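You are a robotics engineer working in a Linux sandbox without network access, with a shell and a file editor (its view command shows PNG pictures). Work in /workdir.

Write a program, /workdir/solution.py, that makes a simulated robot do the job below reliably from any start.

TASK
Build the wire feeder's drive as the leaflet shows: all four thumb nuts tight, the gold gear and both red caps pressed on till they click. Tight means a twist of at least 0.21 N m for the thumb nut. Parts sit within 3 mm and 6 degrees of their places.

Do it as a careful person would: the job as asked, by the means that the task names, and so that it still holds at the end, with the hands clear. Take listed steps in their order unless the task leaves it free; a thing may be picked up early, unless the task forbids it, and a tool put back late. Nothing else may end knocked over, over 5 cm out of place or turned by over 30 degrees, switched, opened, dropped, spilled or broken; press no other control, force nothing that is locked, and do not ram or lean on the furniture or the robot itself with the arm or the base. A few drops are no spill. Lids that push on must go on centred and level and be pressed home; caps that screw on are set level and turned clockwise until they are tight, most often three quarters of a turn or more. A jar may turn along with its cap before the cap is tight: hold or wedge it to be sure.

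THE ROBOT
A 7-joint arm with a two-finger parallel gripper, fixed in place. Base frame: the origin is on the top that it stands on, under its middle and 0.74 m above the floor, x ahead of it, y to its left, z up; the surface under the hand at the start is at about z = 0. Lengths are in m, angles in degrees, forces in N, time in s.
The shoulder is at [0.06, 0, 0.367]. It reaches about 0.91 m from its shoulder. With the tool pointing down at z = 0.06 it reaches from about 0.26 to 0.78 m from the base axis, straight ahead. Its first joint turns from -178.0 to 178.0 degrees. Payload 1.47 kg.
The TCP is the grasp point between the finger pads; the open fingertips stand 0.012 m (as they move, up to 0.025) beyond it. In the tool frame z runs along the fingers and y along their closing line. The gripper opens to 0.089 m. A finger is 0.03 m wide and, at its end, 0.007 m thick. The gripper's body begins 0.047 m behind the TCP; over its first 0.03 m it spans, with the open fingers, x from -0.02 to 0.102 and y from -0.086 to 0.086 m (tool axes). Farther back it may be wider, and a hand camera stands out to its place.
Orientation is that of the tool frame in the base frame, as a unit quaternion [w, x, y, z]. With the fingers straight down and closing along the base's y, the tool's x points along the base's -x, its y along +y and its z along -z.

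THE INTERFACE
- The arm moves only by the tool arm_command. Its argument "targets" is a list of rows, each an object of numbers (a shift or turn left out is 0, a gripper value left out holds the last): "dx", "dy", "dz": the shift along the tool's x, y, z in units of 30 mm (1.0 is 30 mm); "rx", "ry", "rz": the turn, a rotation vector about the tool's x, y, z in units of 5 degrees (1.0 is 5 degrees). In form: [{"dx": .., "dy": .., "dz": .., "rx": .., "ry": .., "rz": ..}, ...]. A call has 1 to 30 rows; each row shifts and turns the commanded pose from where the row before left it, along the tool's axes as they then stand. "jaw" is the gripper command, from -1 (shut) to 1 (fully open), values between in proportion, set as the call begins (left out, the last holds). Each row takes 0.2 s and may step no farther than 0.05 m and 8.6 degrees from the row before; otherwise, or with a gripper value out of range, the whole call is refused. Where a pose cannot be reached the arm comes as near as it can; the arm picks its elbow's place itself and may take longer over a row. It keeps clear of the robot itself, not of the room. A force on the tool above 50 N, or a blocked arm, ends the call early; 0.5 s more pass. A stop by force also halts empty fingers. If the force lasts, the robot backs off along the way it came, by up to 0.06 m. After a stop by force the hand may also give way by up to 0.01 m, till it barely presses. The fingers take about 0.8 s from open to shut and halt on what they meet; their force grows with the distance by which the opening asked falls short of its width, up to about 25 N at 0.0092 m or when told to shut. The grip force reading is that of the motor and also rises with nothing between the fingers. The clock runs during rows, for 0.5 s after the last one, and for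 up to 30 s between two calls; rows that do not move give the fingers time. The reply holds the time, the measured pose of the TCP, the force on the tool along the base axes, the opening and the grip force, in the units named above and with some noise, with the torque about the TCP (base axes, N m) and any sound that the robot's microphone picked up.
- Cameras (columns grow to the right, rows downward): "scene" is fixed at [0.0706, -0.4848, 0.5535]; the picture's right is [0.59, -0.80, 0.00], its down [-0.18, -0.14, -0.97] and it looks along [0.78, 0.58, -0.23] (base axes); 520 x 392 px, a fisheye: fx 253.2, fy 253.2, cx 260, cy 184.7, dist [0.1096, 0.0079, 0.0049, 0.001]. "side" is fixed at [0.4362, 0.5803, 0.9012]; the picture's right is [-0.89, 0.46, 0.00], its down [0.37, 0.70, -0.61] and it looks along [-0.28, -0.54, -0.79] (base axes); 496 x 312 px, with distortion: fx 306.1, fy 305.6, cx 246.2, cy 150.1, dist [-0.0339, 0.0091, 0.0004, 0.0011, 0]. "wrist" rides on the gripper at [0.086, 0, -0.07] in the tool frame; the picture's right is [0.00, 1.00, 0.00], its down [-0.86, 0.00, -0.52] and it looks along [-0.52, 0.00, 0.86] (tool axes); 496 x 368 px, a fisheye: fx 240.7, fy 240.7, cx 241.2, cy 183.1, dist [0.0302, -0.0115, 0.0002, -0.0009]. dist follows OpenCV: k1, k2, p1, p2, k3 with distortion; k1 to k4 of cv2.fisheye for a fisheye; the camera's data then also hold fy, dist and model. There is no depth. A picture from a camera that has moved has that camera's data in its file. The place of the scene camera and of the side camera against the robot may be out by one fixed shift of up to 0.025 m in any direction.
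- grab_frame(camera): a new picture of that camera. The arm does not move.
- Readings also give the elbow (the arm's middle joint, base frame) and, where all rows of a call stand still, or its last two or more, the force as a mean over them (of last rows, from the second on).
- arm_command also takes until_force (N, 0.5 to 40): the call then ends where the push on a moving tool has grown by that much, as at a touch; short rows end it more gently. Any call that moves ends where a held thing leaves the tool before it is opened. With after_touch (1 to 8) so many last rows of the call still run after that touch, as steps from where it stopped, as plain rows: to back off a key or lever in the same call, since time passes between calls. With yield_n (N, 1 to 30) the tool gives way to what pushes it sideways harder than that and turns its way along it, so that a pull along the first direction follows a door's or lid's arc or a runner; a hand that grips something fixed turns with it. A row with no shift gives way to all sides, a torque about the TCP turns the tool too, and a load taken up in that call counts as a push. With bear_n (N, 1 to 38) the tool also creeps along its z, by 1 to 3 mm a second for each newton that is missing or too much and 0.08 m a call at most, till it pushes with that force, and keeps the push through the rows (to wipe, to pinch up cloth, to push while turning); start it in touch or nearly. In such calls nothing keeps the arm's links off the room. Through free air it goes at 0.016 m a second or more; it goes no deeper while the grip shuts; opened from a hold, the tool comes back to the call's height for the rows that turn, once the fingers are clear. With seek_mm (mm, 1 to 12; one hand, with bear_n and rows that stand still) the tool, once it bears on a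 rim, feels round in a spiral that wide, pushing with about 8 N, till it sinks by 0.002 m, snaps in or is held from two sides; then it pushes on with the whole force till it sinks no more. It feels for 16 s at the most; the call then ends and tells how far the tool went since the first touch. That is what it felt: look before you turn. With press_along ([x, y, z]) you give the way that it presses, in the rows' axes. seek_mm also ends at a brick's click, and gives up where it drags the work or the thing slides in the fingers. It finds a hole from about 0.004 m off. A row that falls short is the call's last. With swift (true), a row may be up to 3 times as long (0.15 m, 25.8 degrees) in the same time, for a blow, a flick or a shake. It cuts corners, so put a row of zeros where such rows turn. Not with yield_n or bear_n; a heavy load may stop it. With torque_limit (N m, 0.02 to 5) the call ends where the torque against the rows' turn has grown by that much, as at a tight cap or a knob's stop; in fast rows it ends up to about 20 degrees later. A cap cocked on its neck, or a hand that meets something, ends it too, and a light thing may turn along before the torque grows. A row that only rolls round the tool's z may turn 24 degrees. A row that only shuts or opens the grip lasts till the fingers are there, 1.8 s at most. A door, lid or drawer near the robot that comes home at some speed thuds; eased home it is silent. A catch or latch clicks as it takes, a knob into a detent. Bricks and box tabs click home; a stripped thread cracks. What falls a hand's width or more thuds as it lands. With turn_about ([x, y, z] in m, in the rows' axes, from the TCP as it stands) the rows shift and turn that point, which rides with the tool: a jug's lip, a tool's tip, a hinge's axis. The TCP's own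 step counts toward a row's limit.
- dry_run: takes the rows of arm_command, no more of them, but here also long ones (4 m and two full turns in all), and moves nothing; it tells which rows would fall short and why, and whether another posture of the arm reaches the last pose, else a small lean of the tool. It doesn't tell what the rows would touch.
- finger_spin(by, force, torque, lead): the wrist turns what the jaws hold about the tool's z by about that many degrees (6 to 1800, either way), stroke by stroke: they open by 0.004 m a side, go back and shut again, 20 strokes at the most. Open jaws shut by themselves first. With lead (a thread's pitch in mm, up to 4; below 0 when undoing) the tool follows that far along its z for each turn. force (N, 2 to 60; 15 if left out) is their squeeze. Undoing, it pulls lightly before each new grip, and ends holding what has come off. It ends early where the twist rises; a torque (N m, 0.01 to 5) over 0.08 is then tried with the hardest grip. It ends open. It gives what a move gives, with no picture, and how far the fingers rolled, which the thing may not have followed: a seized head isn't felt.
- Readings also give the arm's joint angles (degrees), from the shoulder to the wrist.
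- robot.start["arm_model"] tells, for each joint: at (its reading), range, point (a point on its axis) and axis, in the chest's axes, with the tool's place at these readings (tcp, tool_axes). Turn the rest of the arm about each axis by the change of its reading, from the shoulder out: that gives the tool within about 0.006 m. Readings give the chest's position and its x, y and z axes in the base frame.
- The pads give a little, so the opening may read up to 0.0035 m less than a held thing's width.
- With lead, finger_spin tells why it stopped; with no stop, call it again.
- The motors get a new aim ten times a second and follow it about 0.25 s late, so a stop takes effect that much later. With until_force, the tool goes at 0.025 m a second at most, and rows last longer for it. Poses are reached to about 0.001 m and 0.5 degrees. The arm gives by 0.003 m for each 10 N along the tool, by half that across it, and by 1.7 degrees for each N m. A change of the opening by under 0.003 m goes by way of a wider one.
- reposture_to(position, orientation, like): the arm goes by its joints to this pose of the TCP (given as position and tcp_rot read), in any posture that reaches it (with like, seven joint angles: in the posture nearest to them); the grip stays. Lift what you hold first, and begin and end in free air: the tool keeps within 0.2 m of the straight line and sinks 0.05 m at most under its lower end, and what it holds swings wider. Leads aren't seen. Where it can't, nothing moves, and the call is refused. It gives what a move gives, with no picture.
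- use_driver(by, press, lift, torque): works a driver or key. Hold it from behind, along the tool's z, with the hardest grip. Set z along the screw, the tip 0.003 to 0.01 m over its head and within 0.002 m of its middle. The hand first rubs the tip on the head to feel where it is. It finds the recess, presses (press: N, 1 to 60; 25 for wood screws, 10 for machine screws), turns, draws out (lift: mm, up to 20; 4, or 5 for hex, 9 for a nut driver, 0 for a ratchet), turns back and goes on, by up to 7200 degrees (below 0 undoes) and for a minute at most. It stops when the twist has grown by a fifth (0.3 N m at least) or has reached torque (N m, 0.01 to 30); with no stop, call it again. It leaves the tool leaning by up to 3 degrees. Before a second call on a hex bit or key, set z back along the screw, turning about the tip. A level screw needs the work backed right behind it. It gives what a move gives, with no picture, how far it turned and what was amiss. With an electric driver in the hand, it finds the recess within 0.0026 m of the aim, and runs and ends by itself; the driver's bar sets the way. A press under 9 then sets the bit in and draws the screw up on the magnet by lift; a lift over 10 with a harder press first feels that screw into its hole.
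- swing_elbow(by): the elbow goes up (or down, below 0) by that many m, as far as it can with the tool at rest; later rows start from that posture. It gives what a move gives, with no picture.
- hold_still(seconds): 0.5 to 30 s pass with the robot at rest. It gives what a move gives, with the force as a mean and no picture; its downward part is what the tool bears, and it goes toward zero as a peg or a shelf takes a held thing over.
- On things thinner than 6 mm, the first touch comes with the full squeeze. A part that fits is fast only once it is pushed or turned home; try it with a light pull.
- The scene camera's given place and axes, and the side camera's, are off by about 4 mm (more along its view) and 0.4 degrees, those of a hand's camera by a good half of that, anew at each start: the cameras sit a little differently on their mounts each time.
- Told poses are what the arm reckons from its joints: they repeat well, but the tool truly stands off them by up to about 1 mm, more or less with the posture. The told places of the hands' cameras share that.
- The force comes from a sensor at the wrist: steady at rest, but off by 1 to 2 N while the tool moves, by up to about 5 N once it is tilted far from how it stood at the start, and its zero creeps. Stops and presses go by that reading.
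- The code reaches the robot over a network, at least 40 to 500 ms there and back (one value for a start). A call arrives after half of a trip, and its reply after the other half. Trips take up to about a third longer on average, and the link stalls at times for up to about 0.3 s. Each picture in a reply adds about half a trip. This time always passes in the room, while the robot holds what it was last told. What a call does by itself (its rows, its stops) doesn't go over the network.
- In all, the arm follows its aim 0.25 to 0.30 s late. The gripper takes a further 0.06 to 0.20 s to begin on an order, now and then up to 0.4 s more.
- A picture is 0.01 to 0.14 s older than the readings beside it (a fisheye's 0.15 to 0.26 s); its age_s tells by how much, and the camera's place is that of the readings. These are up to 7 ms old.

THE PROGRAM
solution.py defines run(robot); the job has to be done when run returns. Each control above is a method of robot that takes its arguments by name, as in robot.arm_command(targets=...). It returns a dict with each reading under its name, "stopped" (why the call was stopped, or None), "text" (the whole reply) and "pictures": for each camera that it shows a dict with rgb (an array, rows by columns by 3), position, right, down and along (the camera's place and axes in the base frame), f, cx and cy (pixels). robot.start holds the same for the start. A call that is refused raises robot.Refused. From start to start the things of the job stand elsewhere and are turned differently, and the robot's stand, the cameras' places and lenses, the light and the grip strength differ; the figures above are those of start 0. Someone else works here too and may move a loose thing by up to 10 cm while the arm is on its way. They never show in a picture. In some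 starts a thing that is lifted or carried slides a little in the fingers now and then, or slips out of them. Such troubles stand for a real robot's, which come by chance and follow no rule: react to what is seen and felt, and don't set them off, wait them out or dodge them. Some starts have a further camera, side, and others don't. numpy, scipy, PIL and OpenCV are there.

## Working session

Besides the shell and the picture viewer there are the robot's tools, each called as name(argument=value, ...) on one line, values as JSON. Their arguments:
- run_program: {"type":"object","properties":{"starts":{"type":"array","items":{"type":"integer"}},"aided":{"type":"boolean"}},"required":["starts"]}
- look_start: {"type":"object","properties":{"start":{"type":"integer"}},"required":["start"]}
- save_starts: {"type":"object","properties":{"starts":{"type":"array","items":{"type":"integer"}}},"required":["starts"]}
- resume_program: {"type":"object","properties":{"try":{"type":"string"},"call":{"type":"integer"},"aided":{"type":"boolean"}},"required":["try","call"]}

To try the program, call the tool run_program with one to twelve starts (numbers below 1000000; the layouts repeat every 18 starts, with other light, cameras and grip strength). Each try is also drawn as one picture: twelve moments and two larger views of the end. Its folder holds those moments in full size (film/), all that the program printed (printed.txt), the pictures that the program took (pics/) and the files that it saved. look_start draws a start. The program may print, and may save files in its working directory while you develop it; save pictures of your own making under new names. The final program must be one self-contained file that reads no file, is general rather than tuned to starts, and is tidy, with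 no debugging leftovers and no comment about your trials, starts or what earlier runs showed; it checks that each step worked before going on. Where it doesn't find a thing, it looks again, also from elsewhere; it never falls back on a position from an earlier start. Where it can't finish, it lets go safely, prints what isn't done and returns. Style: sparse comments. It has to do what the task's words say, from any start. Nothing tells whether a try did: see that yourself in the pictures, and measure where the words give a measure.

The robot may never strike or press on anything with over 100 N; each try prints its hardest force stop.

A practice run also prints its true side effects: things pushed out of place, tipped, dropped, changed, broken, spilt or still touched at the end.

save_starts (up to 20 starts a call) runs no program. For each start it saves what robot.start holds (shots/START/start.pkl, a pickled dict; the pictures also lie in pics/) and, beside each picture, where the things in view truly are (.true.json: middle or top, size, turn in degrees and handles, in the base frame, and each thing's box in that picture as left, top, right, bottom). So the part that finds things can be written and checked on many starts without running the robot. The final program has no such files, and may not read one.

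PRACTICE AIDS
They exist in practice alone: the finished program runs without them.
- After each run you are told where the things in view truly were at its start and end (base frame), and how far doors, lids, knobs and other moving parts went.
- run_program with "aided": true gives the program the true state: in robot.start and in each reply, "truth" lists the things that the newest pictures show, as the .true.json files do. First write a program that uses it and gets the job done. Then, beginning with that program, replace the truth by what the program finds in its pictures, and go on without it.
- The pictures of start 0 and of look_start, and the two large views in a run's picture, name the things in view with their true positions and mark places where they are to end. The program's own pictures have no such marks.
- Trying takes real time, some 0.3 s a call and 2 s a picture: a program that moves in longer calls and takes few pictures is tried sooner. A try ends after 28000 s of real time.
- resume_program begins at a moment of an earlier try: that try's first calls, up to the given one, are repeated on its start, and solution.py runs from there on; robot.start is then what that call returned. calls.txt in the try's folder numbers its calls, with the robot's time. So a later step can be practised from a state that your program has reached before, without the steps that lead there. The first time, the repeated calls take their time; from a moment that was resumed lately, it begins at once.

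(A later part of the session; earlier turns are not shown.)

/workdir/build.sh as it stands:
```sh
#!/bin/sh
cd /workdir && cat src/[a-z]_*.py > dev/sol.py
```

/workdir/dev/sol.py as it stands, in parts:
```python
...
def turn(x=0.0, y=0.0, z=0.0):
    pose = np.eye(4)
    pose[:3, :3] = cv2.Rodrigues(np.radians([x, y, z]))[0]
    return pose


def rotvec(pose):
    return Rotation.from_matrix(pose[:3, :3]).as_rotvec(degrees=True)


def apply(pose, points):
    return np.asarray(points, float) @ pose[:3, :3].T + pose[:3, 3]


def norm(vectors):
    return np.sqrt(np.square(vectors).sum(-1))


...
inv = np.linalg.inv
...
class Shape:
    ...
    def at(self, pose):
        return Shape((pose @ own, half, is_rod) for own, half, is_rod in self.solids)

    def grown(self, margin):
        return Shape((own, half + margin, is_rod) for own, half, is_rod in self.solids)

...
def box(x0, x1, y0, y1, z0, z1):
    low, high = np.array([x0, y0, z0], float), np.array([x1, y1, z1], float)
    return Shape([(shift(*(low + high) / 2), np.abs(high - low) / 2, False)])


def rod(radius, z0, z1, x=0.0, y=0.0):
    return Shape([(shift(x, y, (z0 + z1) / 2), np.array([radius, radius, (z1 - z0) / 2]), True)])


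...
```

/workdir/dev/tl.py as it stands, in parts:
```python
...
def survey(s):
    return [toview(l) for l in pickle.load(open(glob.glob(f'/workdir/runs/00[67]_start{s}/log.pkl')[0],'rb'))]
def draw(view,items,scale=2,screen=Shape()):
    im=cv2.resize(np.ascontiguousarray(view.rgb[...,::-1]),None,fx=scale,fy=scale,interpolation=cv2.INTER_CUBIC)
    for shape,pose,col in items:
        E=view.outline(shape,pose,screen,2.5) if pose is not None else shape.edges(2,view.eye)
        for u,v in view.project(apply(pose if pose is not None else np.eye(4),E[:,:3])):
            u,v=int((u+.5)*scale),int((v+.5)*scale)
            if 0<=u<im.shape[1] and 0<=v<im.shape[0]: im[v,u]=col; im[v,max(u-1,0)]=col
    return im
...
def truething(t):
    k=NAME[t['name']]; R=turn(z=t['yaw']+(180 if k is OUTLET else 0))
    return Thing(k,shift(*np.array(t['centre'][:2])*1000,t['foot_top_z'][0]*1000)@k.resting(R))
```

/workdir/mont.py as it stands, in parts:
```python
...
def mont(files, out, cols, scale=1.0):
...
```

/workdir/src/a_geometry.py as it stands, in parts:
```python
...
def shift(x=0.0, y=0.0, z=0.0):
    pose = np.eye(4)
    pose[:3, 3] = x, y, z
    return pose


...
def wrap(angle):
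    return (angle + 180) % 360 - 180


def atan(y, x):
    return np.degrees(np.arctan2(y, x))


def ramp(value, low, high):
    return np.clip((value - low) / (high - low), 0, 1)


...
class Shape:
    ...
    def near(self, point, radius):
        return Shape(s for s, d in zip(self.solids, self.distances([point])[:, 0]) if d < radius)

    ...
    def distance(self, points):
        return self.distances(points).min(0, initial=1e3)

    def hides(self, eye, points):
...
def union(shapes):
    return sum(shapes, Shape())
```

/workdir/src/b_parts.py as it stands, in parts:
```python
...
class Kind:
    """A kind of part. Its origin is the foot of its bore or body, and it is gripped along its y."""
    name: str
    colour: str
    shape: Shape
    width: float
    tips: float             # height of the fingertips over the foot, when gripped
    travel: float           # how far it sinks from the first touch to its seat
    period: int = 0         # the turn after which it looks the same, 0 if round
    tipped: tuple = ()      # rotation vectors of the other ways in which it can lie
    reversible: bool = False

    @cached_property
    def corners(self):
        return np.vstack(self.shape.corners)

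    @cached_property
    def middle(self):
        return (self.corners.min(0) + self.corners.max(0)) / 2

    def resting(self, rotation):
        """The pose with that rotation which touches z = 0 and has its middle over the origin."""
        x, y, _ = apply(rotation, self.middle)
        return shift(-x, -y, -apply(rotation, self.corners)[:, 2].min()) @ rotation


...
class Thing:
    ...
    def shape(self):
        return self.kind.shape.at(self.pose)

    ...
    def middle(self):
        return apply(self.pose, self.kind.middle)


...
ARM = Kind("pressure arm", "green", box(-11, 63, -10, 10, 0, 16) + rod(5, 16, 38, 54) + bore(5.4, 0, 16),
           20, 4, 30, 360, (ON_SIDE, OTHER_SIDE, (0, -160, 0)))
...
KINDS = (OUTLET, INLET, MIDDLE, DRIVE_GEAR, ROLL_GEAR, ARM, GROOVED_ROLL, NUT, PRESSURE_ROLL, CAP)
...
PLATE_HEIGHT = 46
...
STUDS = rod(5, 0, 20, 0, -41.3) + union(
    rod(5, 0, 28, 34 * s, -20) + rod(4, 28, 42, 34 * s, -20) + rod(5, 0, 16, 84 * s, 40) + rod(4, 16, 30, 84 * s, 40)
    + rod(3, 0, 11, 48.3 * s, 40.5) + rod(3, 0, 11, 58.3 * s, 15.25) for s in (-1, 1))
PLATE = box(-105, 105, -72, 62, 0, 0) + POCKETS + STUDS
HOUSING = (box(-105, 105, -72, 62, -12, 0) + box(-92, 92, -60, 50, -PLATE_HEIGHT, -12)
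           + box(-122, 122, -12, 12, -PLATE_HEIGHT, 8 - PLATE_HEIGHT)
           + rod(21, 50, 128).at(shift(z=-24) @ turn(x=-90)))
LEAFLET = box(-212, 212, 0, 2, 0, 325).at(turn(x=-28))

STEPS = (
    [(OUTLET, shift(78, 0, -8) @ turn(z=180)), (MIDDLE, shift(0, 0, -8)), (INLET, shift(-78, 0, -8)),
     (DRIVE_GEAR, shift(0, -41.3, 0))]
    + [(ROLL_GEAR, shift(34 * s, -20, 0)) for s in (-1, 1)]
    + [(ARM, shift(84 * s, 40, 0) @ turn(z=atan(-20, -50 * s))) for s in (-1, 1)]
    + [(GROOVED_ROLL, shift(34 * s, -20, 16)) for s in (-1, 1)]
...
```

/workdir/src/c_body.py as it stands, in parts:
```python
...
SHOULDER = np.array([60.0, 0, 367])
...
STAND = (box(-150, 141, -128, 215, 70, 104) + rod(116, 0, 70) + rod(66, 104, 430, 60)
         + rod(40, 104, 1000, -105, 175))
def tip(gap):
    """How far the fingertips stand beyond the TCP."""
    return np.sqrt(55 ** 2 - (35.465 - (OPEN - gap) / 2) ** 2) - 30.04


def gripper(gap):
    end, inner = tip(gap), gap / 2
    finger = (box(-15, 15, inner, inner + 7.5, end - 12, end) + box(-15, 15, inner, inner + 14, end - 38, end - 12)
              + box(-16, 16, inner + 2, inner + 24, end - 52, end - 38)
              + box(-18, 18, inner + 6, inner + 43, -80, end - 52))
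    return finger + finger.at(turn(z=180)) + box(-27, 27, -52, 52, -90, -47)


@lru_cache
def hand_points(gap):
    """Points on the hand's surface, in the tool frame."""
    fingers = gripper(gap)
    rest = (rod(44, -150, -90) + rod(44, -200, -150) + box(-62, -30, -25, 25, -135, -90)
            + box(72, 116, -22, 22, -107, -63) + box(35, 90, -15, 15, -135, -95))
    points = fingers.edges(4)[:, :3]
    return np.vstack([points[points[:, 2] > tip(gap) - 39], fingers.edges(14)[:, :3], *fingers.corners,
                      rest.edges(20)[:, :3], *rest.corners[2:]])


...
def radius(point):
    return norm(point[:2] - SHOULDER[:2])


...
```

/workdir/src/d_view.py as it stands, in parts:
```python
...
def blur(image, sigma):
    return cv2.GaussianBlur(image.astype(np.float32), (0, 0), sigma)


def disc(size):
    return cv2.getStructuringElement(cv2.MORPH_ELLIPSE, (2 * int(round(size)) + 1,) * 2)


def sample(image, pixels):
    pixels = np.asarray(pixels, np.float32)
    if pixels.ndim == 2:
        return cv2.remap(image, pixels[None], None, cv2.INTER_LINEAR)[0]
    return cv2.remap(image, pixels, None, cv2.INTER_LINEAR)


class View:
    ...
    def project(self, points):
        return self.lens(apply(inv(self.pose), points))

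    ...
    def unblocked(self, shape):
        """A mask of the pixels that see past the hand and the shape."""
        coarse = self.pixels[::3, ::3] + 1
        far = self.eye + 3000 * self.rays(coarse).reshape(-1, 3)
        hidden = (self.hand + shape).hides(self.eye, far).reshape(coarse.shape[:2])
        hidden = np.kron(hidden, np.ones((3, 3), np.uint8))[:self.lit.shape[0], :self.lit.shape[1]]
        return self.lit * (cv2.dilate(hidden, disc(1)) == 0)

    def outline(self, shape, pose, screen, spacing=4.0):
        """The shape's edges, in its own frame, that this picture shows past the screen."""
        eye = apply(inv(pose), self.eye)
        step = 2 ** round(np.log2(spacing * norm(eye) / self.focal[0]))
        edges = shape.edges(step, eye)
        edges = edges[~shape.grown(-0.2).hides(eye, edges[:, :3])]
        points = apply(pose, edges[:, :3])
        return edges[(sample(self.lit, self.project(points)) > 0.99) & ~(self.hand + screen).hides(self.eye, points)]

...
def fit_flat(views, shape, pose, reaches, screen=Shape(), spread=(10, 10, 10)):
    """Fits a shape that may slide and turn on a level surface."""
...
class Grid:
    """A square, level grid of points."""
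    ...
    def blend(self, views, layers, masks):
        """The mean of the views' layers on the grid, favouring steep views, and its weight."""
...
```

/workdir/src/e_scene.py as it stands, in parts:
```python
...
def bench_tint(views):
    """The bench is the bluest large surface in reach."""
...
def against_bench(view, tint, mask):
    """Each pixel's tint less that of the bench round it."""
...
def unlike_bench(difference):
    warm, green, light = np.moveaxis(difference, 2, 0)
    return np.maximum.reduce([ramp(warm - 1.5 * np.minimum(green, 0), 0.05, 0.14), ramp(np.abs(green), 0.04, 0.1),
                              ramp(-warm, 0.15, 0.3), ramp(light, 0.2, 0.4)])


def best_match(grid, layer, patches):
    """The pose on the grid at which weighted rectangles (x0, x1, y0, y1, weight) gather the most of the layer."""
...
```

View /workdir/pics/a.png

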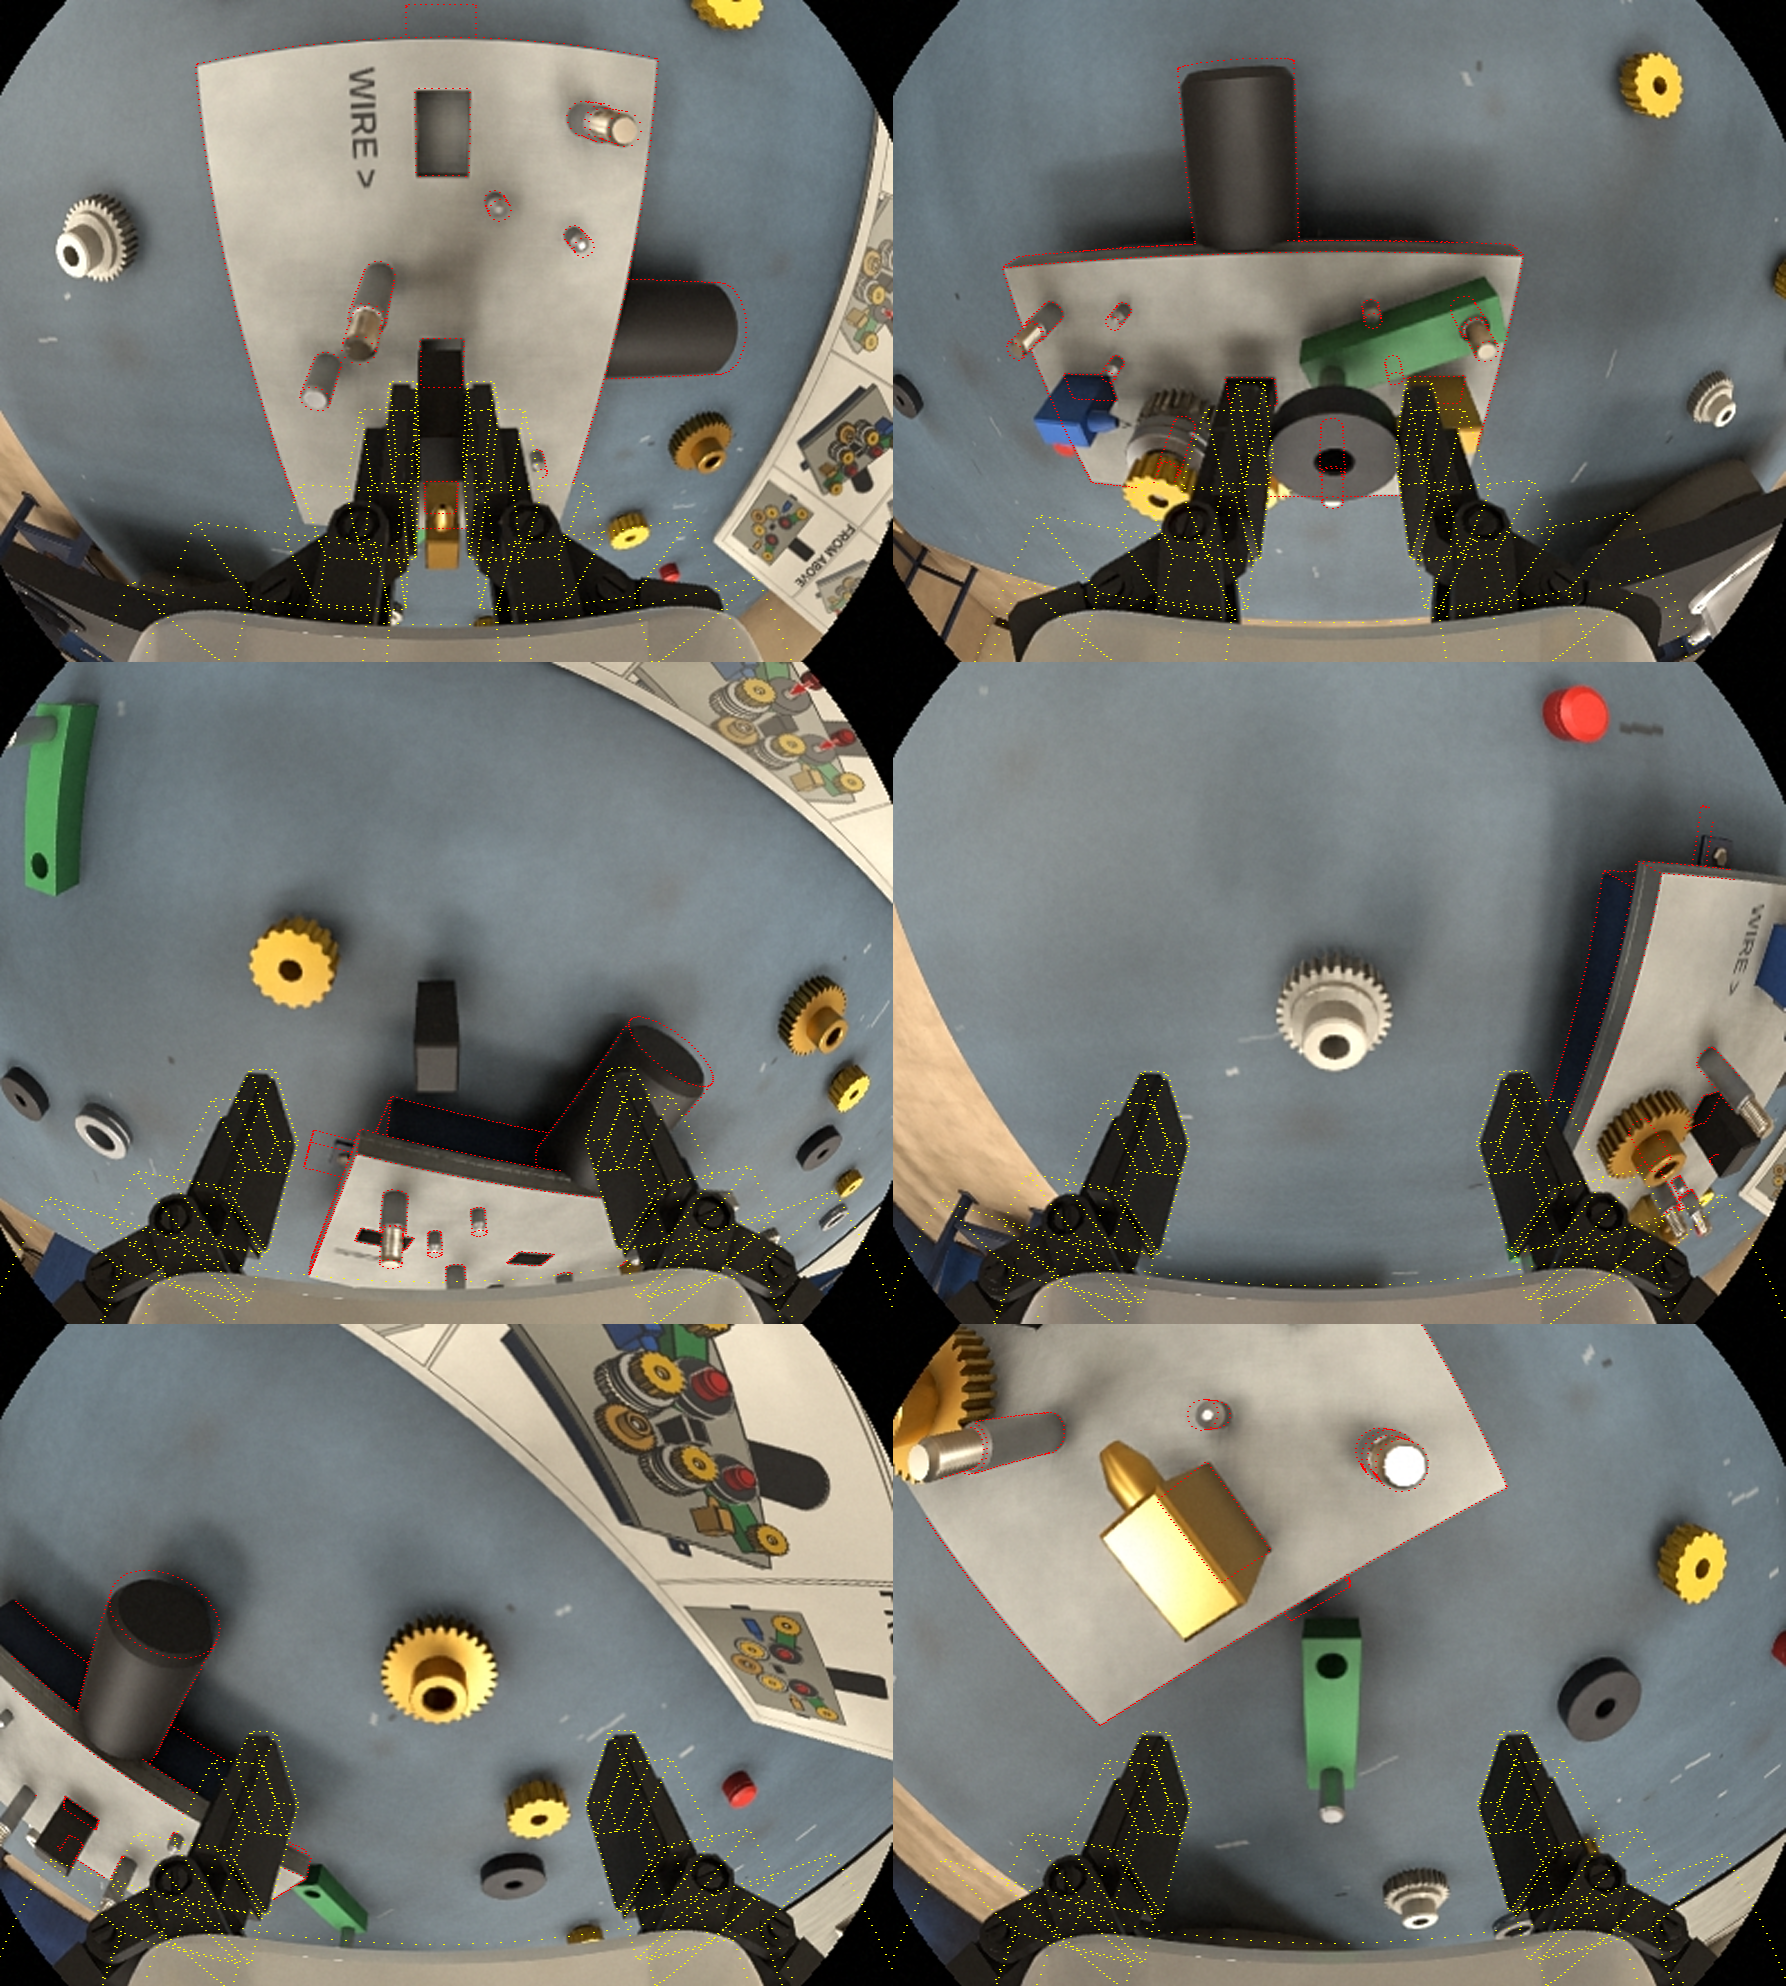

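```bash
cd /workdir && python3 - <<'EOF'
import re
s=open('src/c_body.py').read()
a=s.index("    finger = (box"); b=s.index("@lru_cache")
s=s[:a]+'''    finger = (box(-15, 15, inner, inner + 7.3, end - 17, end) + box(-15, 15, inner, inner + 12.5, end - 40, end - 17)
              + box(-16, 16, inner, inner + 20, end - 54, end - 40)
              + box(-18, 18, inner + 2, inner + 43, -80, end - 54))
    return finger + finger.at(turn(z=180)) + box(-27, 27, -56, 56, -90, -47)


'''+s[b:]
s=s.replace("tip(gap) - 39]","tip(gap) - 41]")
open('src/c_body.py','w').write(s)
s=open('src/b_parts.py').read()
s=s.replace("box(-122, 122, -12, 12,","box(-114, 114, -12, 12,").replace("rod(21, 50, 128)","rod(21, 50, 126)").replace("PLATE = box(-105, 105, -72, 62, 0, 0)","PLATE = box(-104.8, 104.8, -71.7, 61.7, 0, 0)")
open('src/b_parts.py','w').write(s)
EOF
cat >> src/e_scene.py <<'EOF'


class Bench:
    """The bench and what stays put on it: the plate, the leaflet and other tall things."""

    def __init__(self, views):
        self.tint = bench_tint(views)
        masks = [view.unblocked(STAND.grown(5)) for view in views]
        differences = [against_bench(view, self.tint, mask) for view, mask in zip(views, masks)]
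        unlike = [unlike_bench(difference) for difference in differences]
        grid = self.grid = Grid((*SHOULDER[:2], 0), 1100, 5)
        covered, weight = grid.blend(views, unlike, masks)
        bare = cv2.morphologyEx(np.uint8((covered < 0.7) & (weight > 0)), cv2.MORPH_OPEN, disc(4))
        _, labels, stats, _ = cv2.connectedComponentsWithStats(bare)
        hull = cv2.convexHull(cv2.findNonZero(np.uint8(labels == 1 + stats[1:, cv2.CC_STAT_AREA].argmax())))
        top = cv2.fillConvexPoly(np.zeros_like(bare), hull, 1)
        self.margins = grid.cell * cv2.distanceTransform(top, cv2.DIST_L2, 3)

        raised = Grid((*SHOULDER[:2], PLATE_HEIGHT), 1100, 5)
        bright, _ = raised.blend(views, [np.clip(d[..., 2], -0.4, 0.25) for d in differences], masks)
        _, plate = best_match(raised, np.where(top, bright, 0.15), [
            (-105, 105, -72, 62, 1), (-125, -105, -72, 62, -0.25), (105, 125, -72, 62, -0.25),
            (-105, 105, -92, -72, -0.25), (-105, 105, 62, 82, -0.25), (-18, 18, 65, 120, -0.1)])
        self.plate, self.plate_support = fit_flat(views, PLATE, plate, (6, 4, 3, 2), STAND)

        covered, _ = grid.blend(views, unlike, [view.unblocked(STAND + self.housing.grown(5)) for view in views])
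        _, leaflet = best_match(grid, np.where(top, covered, 0.5), [
            (-212, 212, 0, 50, 1), (-212, 212, -30, 0, -0.6), (-290, -230, -10, 30, -0.2), (230, 290, -10, 30, -0.2)])
        self.leaflet, self.leaflet_support = fit_flat(views, LEAFLET, leaflet, (20, 12, 8, 5, 3), STAND, (40, 40, 10))

        self.tall = LEAFLET.at(self.leaflet) + box(-212, 212, 60, 280, 0, 110).at(self.leaflet)
        covered, _ = grid.blend(views, unlike, [view.unblocked(self.fixed.grown(12)) for view in views])
        depth = grid.cell * cv2.distanceTransform(np.uint8((covered > 0.85) & (self.margins > 15)), cv2.DIST_L2, 5)
        while depth.max() > 45:
            point, size = grid.points[np.unravel_index(depth.argmax(), depth.shape)], depth.max()
            self.tall += rod(size + 8, 0, 60, *point[:2]) + rod(size, 60, 160, *point[:2])
            depth[norm(grid.points - point) + depth < size + 10] = 0

    @property
    def housing(self):
        return (HOUSING + STUDS).at(self.plate)

    @property
    def fixed(self):
        return STAND + self.housing + self.tall

    def margin(self, points):
        """How far the points lie inside the bench's edge."""
        return sample(self.margins, (np.asarray(points)[..., :2] - self.grid.corner) / self.grid.cell)
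EOF
./build.sh; cat > dev/c5.py <<'EOF'
from tl import *
ims=[];B={}
for s in range(18):
    V=survey(s); t=time.time(); b=Bench(V); B[s]=b
    rel=inv(b.plate)@b.leaflet
    print(s,b.tint,b.plate[:2,3],rotvec(b.plate)[2].round(1),'%.2f'%b.plate_support,'leaf',rel[:2,3],rotvec(rel)[2].round(1),'%.2f'%b.leaflet_support,len(b.tall.solids),'minr %.0f maxr %.0f'%(min(radius((b.plate@p)[:3,3]) for _,p in STEPS),max(radius((b.plate@p)[:3,3]) for _,p in STEPS)),'%.1fs'%(time.time()-t))
    v=min(V,key=lambda v:norm(v.eye-apply(b.leaflet,[-150,0,0])))
    ims.append(draw(v,[(PLATE,b.plate,(0,0,255)),(b.tall,None,(255,0,255)),(STAND,None,(0,255,0))],1)[:340])
pickle.dump(B,open('dev/bench.pkl','wb'))
mont(ims[:12],'pics/a.png',4,0.9)
EOF
python3 dev/c5.py
```

```text
0 [-0.11  0.04  5.07] [257.13  18.53] -89.3 0.65 leaf [ 50.67 212.08] 2.6 0.42 14 minr 157 maxr 258 3.4s
1 [-0.12  0.02  4.82] [301.74 -65.8 ] -135.1 0.72 leaf [ -7.72 220.83] 2.9 0.55 16 minr 216 maxr 331 3.5s
2 [-0.15  0.01  4.76] [372.08   9.32] -134.4 0.62 leaf [-44.53 241.17] -4.6 0.51 16 minr 262 maxr 402 3.4s
3 [-0.11  0.02  4.77] [268.24  43.94] -135.4 0.44 leaf [-34.82 241.04] -4.7 0.45 14 minr 153 maxr 305 3.3s
4 [-0.11  0.03  4.95] [260.53 118.12] -89.8 0.72 leaf [-59.27 244.8 ] 0.7 0.55 16 minr 198 maxr 314 3.3s
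5 [-0.12  0.03  4.81] [257.53 411.72] -89.8 0.75 leaf [ 18.74 234.71] 2.3 0.45 14 minr 388 maxr 550 3.4s
6 [-0.13  0.01  4.74] [405.4  112.01] -135.0 0.79 leaf [ -2.06 240.1 ] 4.2 0.55 16 minr 296 maxr 456 3.3s
7 [-0.17  0.03  4.58] [253.82 116.53] -90.2 0.55 leaf [-12.95 241.88] 2.2 0.39 16 minr 192 maxr 308 3.4s
8 [-0.03  0.03  4.67] [ 262.48 -100.15] -135.0 0.70 leaf [  6.31 232.03] -3.8 0.55 14 minr 187 maxr 298 3.6s
9 [-0.06  0.04  4.72] [ 227.4  -136.21] -135.2 0.75 leaf [ -6.2 231.8] 1.3 0.54 16 minr 175 maxr 276 3.4s
10 [-0.16  0.01  4.8 ] [296.23 -65.04] -135.3 0.70 leaf [ 29.22 252.46] 3.3 0.45 16 minr 210 maxr 326 3.4s
11 [-0.05  0.01  4.66] [258.97 215.43] -89.8 0.76 leaf [ 83.35 223.28] 4.5 0.61 14 minr 242 maxr 383 3.5s
12 [-0.2   0.02  4.7 ] [260.76 315.63] -90.1 0.78 leaf [ 56.81 259.49] 1.2 0.68 18 minr 311 maxr 467 3.4s
13 [-0.21  0.05  4.92] [338.52 -28.7 ] -134.9 0.61 leaf [  3.26 245.77] -3.7 0.63 14 minr 239 maxr 366 3.1s
14 [-0.05  0.01  4.77] [266.08 -99.97] -134.5 0.80 leaf [-11.26 251.11] 1.9 0.61 16 minr 190 maxr 301 3.1s
15 [-0.06  0.05  4.75] [384.75 260.44] -0.2 0.82 leaf [ 98.12 234.8 ] 4.8 0.79 16 minr 359 maxr 507 3.1s
16 [-0.06  0.02  4.73] [302.36 -67.4 ] -135.1 0.68 leaf [-35.45 247.94] 2.7 0.68 16 minr 217 maxr 332 3.0s
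17 [-0.04  0.03  4.64] [259.5  120.65] -89.7 0.50 leaf [ 83.03 228.82] -2.0 0.43 16 minr 199 maxr 315 3.0s
```

View /workdir/pics/a.png

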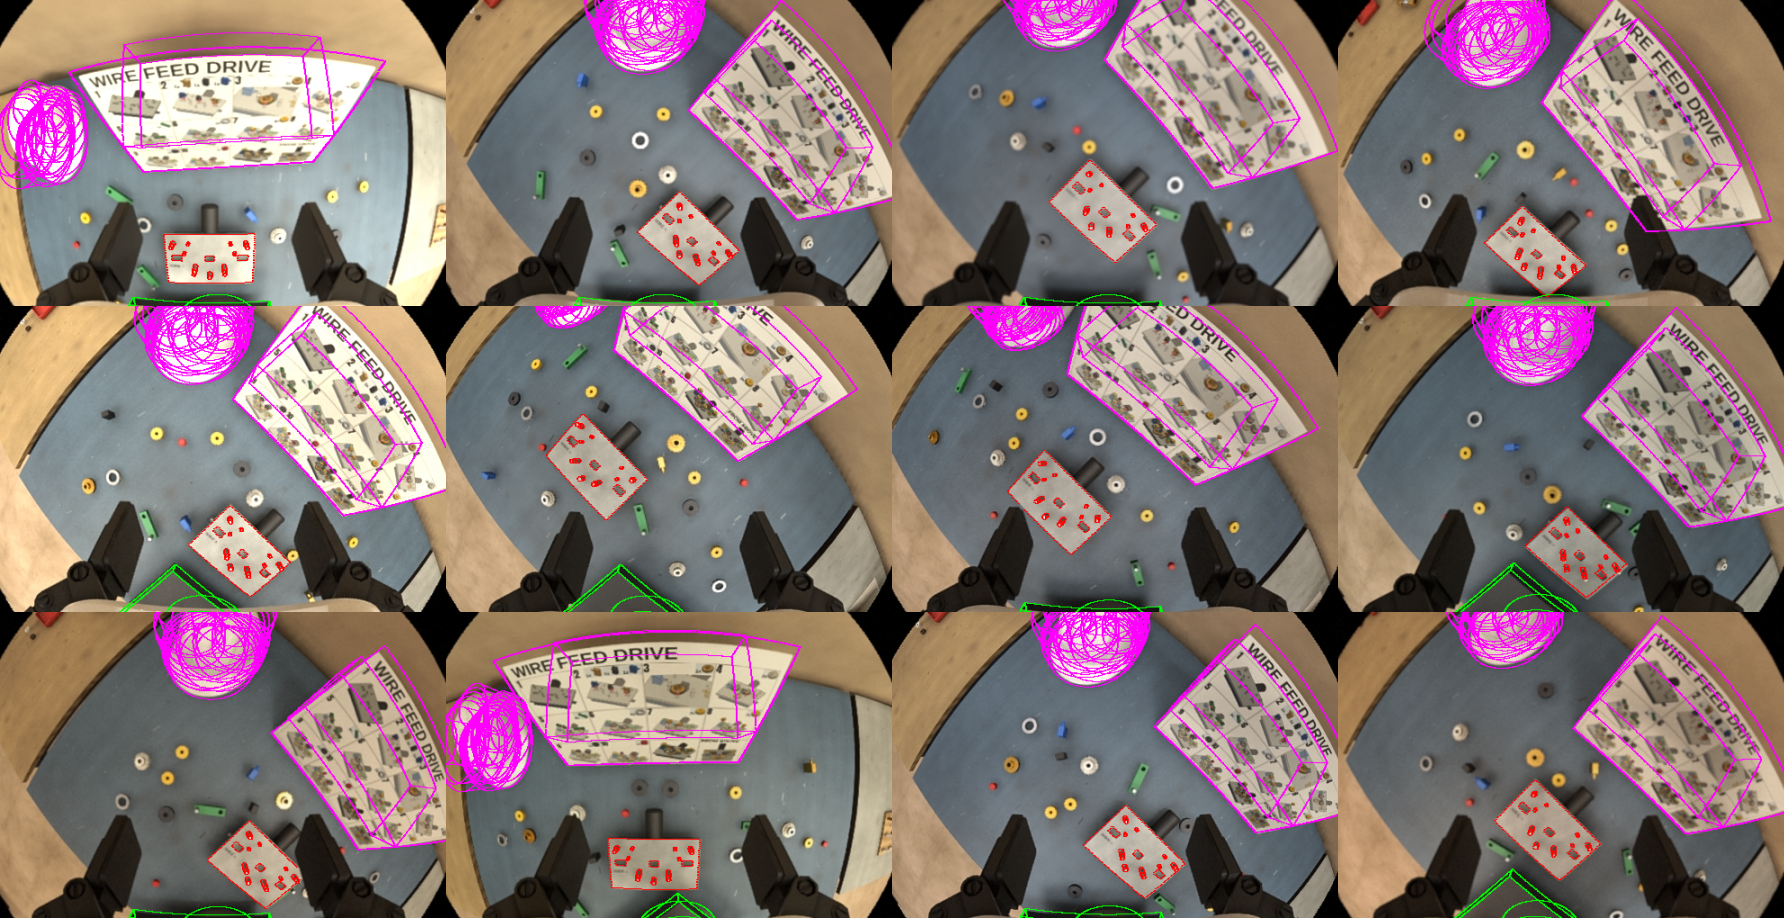

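```bash
cd /workdir && sed -i 's/LEAFLET = box(-212, 212, 0, 2, 0, 325)/LEAFLET = box(-212, 212, 0, 2, 0, 308)/' src/b_parts.py && sed -i 's/depth < size + 10\] = 0/depth < size + 25] = 0/; s/rod(size + 8, 0, 60/rod(size + 14, 0, 60/' src/e_scene.py && cat > src/f_find.py <<'EOF'


# ---------------------------------------------------------------- finding parts

class Sight:
    """A view sorted into the colours of the parts."""

    def __init__(self, view, tint, screen):
        self.view, self.screen = view, screen
        self.mask = view.unblocked(screen)
        difference = against_bench(view, tint, self.mask)
        warm, green, self.light = np.moveaxis(difference, 2, 0).copy()
        self.unlike = unlike_bench(difference)
        self.layers = {"yellow": ramp(green, 0.03, 0.09) * ramp(warm - green, 0.2, 0.32),
                       "green": ramp(green, 0.06, 0.18) * ramp(warm - green, 0.15, 0.05),
                       "red": ramp(-green, 0.1, 0.22) * ramp(warm, 0.3, 0.5),
                       "blue": ramp(-warm, 0.15, 0.35)}
        coloured = cv2.dilate(np.maximum.reduce(list(self.layers.values())), disc(1))
        grey = np.maximum(self.unlike, ramp(-self.light, 0.7, 1.1)) * (1 - coloured)
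        self.layers["black"] = grey * ramp(self.light, 0.2, 0.05)
        self.layers["steel"] = grey * (0.4 + 0.6 * ramp(self.light, -0.4, -0.1))

    def pixel_size(self, point):
        return norm(point - self.view.eye) / self.view.focal[0]

    def seen(self, points):
        return sample(self.mask, self.view.project(points)).mean()

    def worth(self, point):
        steepness = self.view.eye[2] / norm(point - self.view.eye)
        return self.seen(Grid(point, 25, 5).points) ** 3 * steepness / self.pixel_size(point)


class Patch:
    """A sight round a point, laid flat, on which poses are rated at many shifts at once."""

    def __init__(self, sight, grid, colour):
        self.eye, self.grid = sight.view.eye, grid
        pixels = sight.view.project(grid.points)
        mask = sample(sight.mask, pixels)
        own = sample(sight.layers[colour], pixels)
        self.inside = mask * (2 * own - 1)
        self.outside = mask * (1 - own - np.maximum(own, sample(sight.unlike, pixels)))
        down, right = np.gradient(blur(sample(sight.view.log, pixels), 0.8), axis=(0, 1))
        slopes = np.array([norm(right * np.sin(a) - down * np.cos(a)) for a in np.arange(8) * np.pi / 8])
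        slopes = np.maximum(slopes - 0.5 * np.roll(slopes, 4, 0), 0)
        self.edges = (mask * slopes / (slopes + 0.06) + 0.3 * (1 - mask)).astype(np.float32)

    def rate(self, shape, pose, reach):
        """How well the colour and the edges agree, for each shift of up to reach cells."""
        def gather(image, *index):
            windows = np.lib.stride_tricks.sliding_window_view(image, (2 * reach + 1,) * 2, (-2, -1))
            rows, columns = (np.clip(i - reach, 0, windows.shape[-3] - 1) for i in index[-2:])
            return windows[(*index[:-2], rows, columns)].sum(0) / max(len(rows), 1)

        def spread_over(area):
            rows, columns = np.nonzero(area)
            chosen = (np.arange(min(120, len(rows))) * 0.618034 % 1 * len(rows)).astype(int)
            return rows[chosen], columns[chosen]

        body = np.zeros(self.inside.shape, np.uint8)
        for corners in shape.corners:
            hull = cv2.convexHull(np.int32(16 * self.grid.cells(apply(pose, corners), self.eye)))
            cv2.fillConvexPoly(body, hull, 1, shift=4)
        ring = cv2.dilate(body, disc(1 + 4 / self.grid.cell)) - body
        colour = gather(self.inside, *spread_over(cv2.erode(body, disc(1)))) + gather(self.outside, *spread_over(ring))

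        eye = apply(inv(pose), self.eye)
        edges = shape.edges(4, eye)
        edges = edges[~shape.core.hides(eye, edges[:, :3])]
        cells = self.grid.cells(apply(pose, edges[:, :3]), self.eye)
        along = self.grid.cells(apply(pose, edges[:, :3] + edges[:, 3:]), self.eye) - cells
        bins = np.rint(atan(along[:, 1], along[:, 0]) / 22.5).astype(int) % 8
        return colour / 2, gather(self.edges, bins, *np.rint(cells.T[::-1]).astype(int))


def identify(sights, point, kinds, fallen=(), floor=0.0):
    """The part, of those kinds, that best explains the pictures near a point."""
    sights = sorted(sights, key=lambda sight: -sight.worth(point))[:3]
    sights = [sight for sight in sights if sight.worth(point) >= 0.4 * sights[0].worth(point)]
    grid = Grid(point, 85, np.clip(0.7 * sights[0].pixel_size(point), 1.2, 2))
    reach = int(20 / grid.cell)
    patches = {colour: [Patch(sight, grid, colour) for sight in sights] for colour in {kind.colour for kind in kinds}}

    def rating(kind, pose, cells):
        return np.mean([patch.rate(kind.shape, pose, cells) for patch in patches[kind.colour]], 0)

    guesses = []
    for kind in kinds:
        for rest in ((0, 0, 0), *(kind.tipped if kind in fallen else ())):
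            best = {}
            for yaw in range(0, 360 if any(rest) else kind.period or 1, 6 if kind is ARM else 12):
                pose = shift(*point[:2], floor) @ turn(z=yaw) @ kind.resting(turn(*rest))
                _, score, _, cell = cv2.minMaxLoc(rating(kind, pose, reach).sum(0))
                if score > best.get(yaw // 90, Thing(kind, pose, -9)).score:
                    best[yaw // 90] = Thing(kind, shift(*(np.array(cell) - reach) * grid.cell) @ pose, score)
            guesses += best.values()
    guesses.sort(key=lambda guess: -guess.score)
    guesses = [guess for guess in guesses[:6] if guess.score > guesses[0].score - 0.15]
    screen = sights[0].screen.near(point, 150)
    for guess in guesses:
        guess.pose, support = fit_flat([s.view for s in sights], guess.kind.shape, guess.pose, (4, 2.5, 2), screen)
        guess.score = (rating(guess.kind, guess.pose, 0).sum() + support) / 3
    return max(guesses, key=lambda guess: guess.score)


def find_parts(sights, bench, centre, reach, fallen=()):
    """The parts on the bench within reach of the centre."""
    grid = Grid((*centre[:2], 14), reach + 40, 4)
    colours = list(sights[0].layers)
    layers, _ = grid.blend([s.view for s in sights], [np.dstack(list(s.layers.values())) for s in sights],
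                           [s.mask for s in sights])
    wanted = (bench.margin(grid.points) > 12) & (norm(grid.points[..., :2] - centre[:2]) < reach)
    seeds = []
    for family in (["red"], ["green"], ["blue"], ["yellow"], ["black", "steel"]):
        strength = blur(layers[..., [colours.index(colour) for colour in family]].max(2), 2)
        peaks = wanted & (strength > 0.3) & (strength >= cv2.dilate(strength, disc(4)))
        seeds += [(family, point) for point in grid.points[peaks][np.argsort(-strength[peaks])[:40]]]
    found = []
    for family, point in seeds:
        eye = max(sights, key=lambda sight: sight.worth(point)).view.eye
        if union(thing.shape for thing in found if thing.score > SURE).grown(2).hides(eye, [2 * point - eye])[0]:
            continue
        thing = identify(sights, point, [kind for kind in KINDS if kind.colour in family], fallen)
        rivals = [other for other in found if other.shape.distance([thing.middle])[0] < 4]
        if thing.score > max([PLAUSIBLE] + [other.score for other in rivals]):
            found = [other for other in found if other not in rivals] + [thing]
    return found
EOF
python3 - <<'EOF'
s=open('src/f_find.py').read()
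s=s.replace("class Sight:","PLAUSIBLE, SURE = 0.35, 0.55\n\n\nclass Sight:")
open('src/f_find.py','w').write(s)
s=open('src/a_geometry.py').read()
s=s.replace("    @cached_property\n    def arrays","    @cached_property\n    def core(self):\n        return self.grown(-0.2)\n\n    @cached_property\n    def arrays")
open('src/a_geometry.py','w').write(s)
s=open('src/d_view.py').read()
s=s.replace("shape.grown(-0.2).hides","shape.core.hides")
open('src/d_view.py','w').write(s)
EOF
cat >> dev/tl.py <<'EOF'
def alltruth(s):
    import json
    T=[]
    for v in survey(s): T+=v.truth
    for g in glob.glob(f'/workdir/shots/{s}/pics/*.true.json'):
        j=json.load(open(g)); T+=j if isinstance(j,list) else j['things']
    out=[]
    for t in T:
        t=truething(t)
        if all(norm(t.middle-o.middle)>10 for o in out): out.append(t)
    return out
def yawof(t): return atan(t.pose[1,0],t.pose[0,0])
def compare(F,T,centre=None,reach=1e9):
    msg=[];E=[];S=[]
    for t in T:
        if centre is not None and norm(t.middle[:2]-centre[:2])>reach: continue
        f=min(F,key=lambda f:norm(f.middle-t.middle),default=None)
        if f is None or norm(f.middle-t.middle)>20: msg.append(f'MISS {t.kind.name} {t.middle[:2].round()}'); continue
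        E.append(norm(f.middle-t.middle)); S.append(f.score)
        if f.kind.name!=t.kind.name: msg.append(f'{t.kind.name}->{f.kind.name} {f.score:.2f}')
        elif t.kind.period:
            e=wrap((yawof(f)-yawof(t))*360/t.kind.period)*t.kind.period/360
            if abs(e)>8: msg.append(f'yaw {t.kind.name} {e:.0f} {f.score:.2f}')
    ex=[f'{f.kind.name} {f.score:.2f}' for f in F if min(norm(f.middle-t.middle) for t in T)>20]
    return 'n=%d/%d err max %.1f score min %.2f med %.2f'%(len(F),len(T),max(E,default=0),min(S,default=0),np.median(S or [0])),msg,'extra',ex
EOF
./build.sh; cat > dev/c6.py <<'EOF'
from tl import *
from multiprocessing import Pool
def one(s):
    cv2.setNumThreads(1)
    V=survey(s); b=Bench(V); t=time.time()
    S=[Sight(v,b.tint,b.fixed.grown(3)) for v in V]
    F=find_parts(S,b,SHOULDER,900)
    print(s,*compare(F,alltruth(s)),'%.1fs'%(time.time()-t),flush=True)
    return b,[(f.kind.name,f.pose,f.score) for f in F]
with Pool(2) as p: pickle.dump(p.map(one,range(18),1),open('dev/bench.pkl','wb'))
EOF
OPENBLAS_NUM_THREADS=1 python3 dev/c6.py
```

```text
0 n=18/16 err max 9.1 score min 0.49 med 0.63 ['roll gear->grooved roll 0.61', 'roll gear->grooved roll 0.60'] extra ['thumb nut 0.60', 'thumb nut 0.61'] 2.1s
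1 n=19/16 err max 8.3 score min 0.49 med 0.67 ['roll gear->grooved roll 0.63', 'roll gear->grooved roll 0.61'] extra ['thumb nut 0.73', 'thumb nut 0.76', 'pressure roll 0.37'] 2.7s
2 n=18/16 err max 11.1 score min 0.44 med 0.55 ['yaw inlet guide 12 0.49', 'yaw middle guide 11 0.57', 'roll gear->grooved roll 0.44', 'roll gear->grooved roll 0.46'] extra ['thumb nut 0.58', 'thumb nut 0.72'] 2.6s
3 n=21/17 err max 10.0 score min 0.49 med 0.59 ['roll gear->grooved roll 0.59', 'roll gear->grooved roll 0.59'] extra ['thumb nut 0.63', 'middle guide 0.55', 'middle guide 0.35', 'pressure roll 0.38'] 2.6s
5 n=18/17 err max 8.8 score min 0.59 med 0.67 ['roll gear->grooved roll 0.66', 'roll gear->grooved roll 0.62'] extra ['thumb nut 0.72'] 2.4s
4 n=19/16 err max 9.6 score min 0.55 med 0.70 ['roll gear->grooved roll 0.55', 'roll gear->grooved roll 0.68'] extra ['thumb nut 0.75', 'thumb nut 0.66', 'pressure roll 0.36'] 2.8s
7 n=18/16 err max 10.4 score min 0.50 med 0.59 ['yaw inlet guide -178 0.55', 'yaw outlet guide 8 0.64', 'roll gear->grooved roll 0.56', 'roll gear->grooved roll 0.50'] extra ['thumb nut 0.49', 'thumb nut 0.76'] 2.2s
6 n=18/16 err max 8.1 score min 0.54 med 0.65 ['roll gear->grooved roll 0.54', 'roll gear->grooved roll 0.66'] extra ['thumb nut 0.72', 'thumb nut 0.69'] 2.6s
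8 n=18/16 err max 8.6 score min 0.45 med 0.66 ['yaw outlet guide -178 0.45', 'roll gear->grooved roll 0.54', 'roll gear->grooved roll 0.60'] extra ['thumb nut 0.69', 'thumb nut 0.74'] 2.1s
9 n=19/16 err max 8.1 score min 0.59 med 0.68 ['yaw middle guide 9 0.74', 'yaw outlet guide -11 0.59', 'roll gear->grooved roll 0.62', 'roll gear->grooved roll 0.68'] extra ['thumb nut 0.72', 'thumb nut 0.71', 'middle guide 0.36'] 2.1s
10 n=18/16 err max 8.8 score min 0.56 med 0.66 ['roll gear->grooved roll 0.59', 'roll gear->grooved roll 0.66'] extra ['thumb nut 0.67', 'thumb nut 0.74'] 2.6s
11 n=18/16 err max 8.5 score min 0.48 med 0.65 ['roll gear->grooved roll 0.53', 'roll gear->grooved roll 0.55', 'thumb nut->drive gear 0.51', 'thumb nut->drive gear 0.48'] extra ['thumb nut 0.71', 'thumb nut 0.71'] 2.6s
12 n=19/16 err max 8.9 score min 0.60 med 0.71 ['roll gear->grooved roll 0.65', 'roll gear->grooved roll 0.68'] extra ['thumb nut 0.77', 'thumb nut 0.75', 'middle guide 0.39'] 2.7s
13 n=19/16 err max 8.9 score min 0.49 med 0.64 ['roll gear->grooved roll 0.49', 'roll gear->grooved roll 0.64'] extra ['thumb nut 0.68', 'thumb nut 0.71', 'middle guide 0.46'] 3.3s
14 n=18/16 err max 8.6 score min 0.50 med 0.70 ['roll gear->grooved roll 0.63', 'roll gear->grooved roll 0.67'] extra ['thumb nut 0.73', 'thumb nut 0.74'] 2.5s
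15 n=18/16 err max 8.9 score min 0.50 med 0.70 ['roll gear->grooved roll 0.65', 'roll gear->grooved roll 0.65'] extra ['thumb nut 0.68', 'thumb nut 0.70'] 2.5s
16 n=19/16 err max 9.3 score min 0.56 med 0.67 ['roll gear->grooved roll 0.60', 'roll gear->grooved roll 0.63'] extra ['thumb nut 0.70', 'thumb nut 0.76', 'middle guide 0.40'] 2.2s
17 n=21/16 err max 9.3 score min 0.47 med 0.60 ['yaw outlet guide -166 0.47', 'roll gear->grooved roll 0.66', 'roll gear->grooved roll 0.54'] extra ['thumb nut 0.64', 'thumb nut 0.78', 'middle guide 0.35', 'pressure roll 0.38', 'pressure roll 0.38'] 2.5s
```

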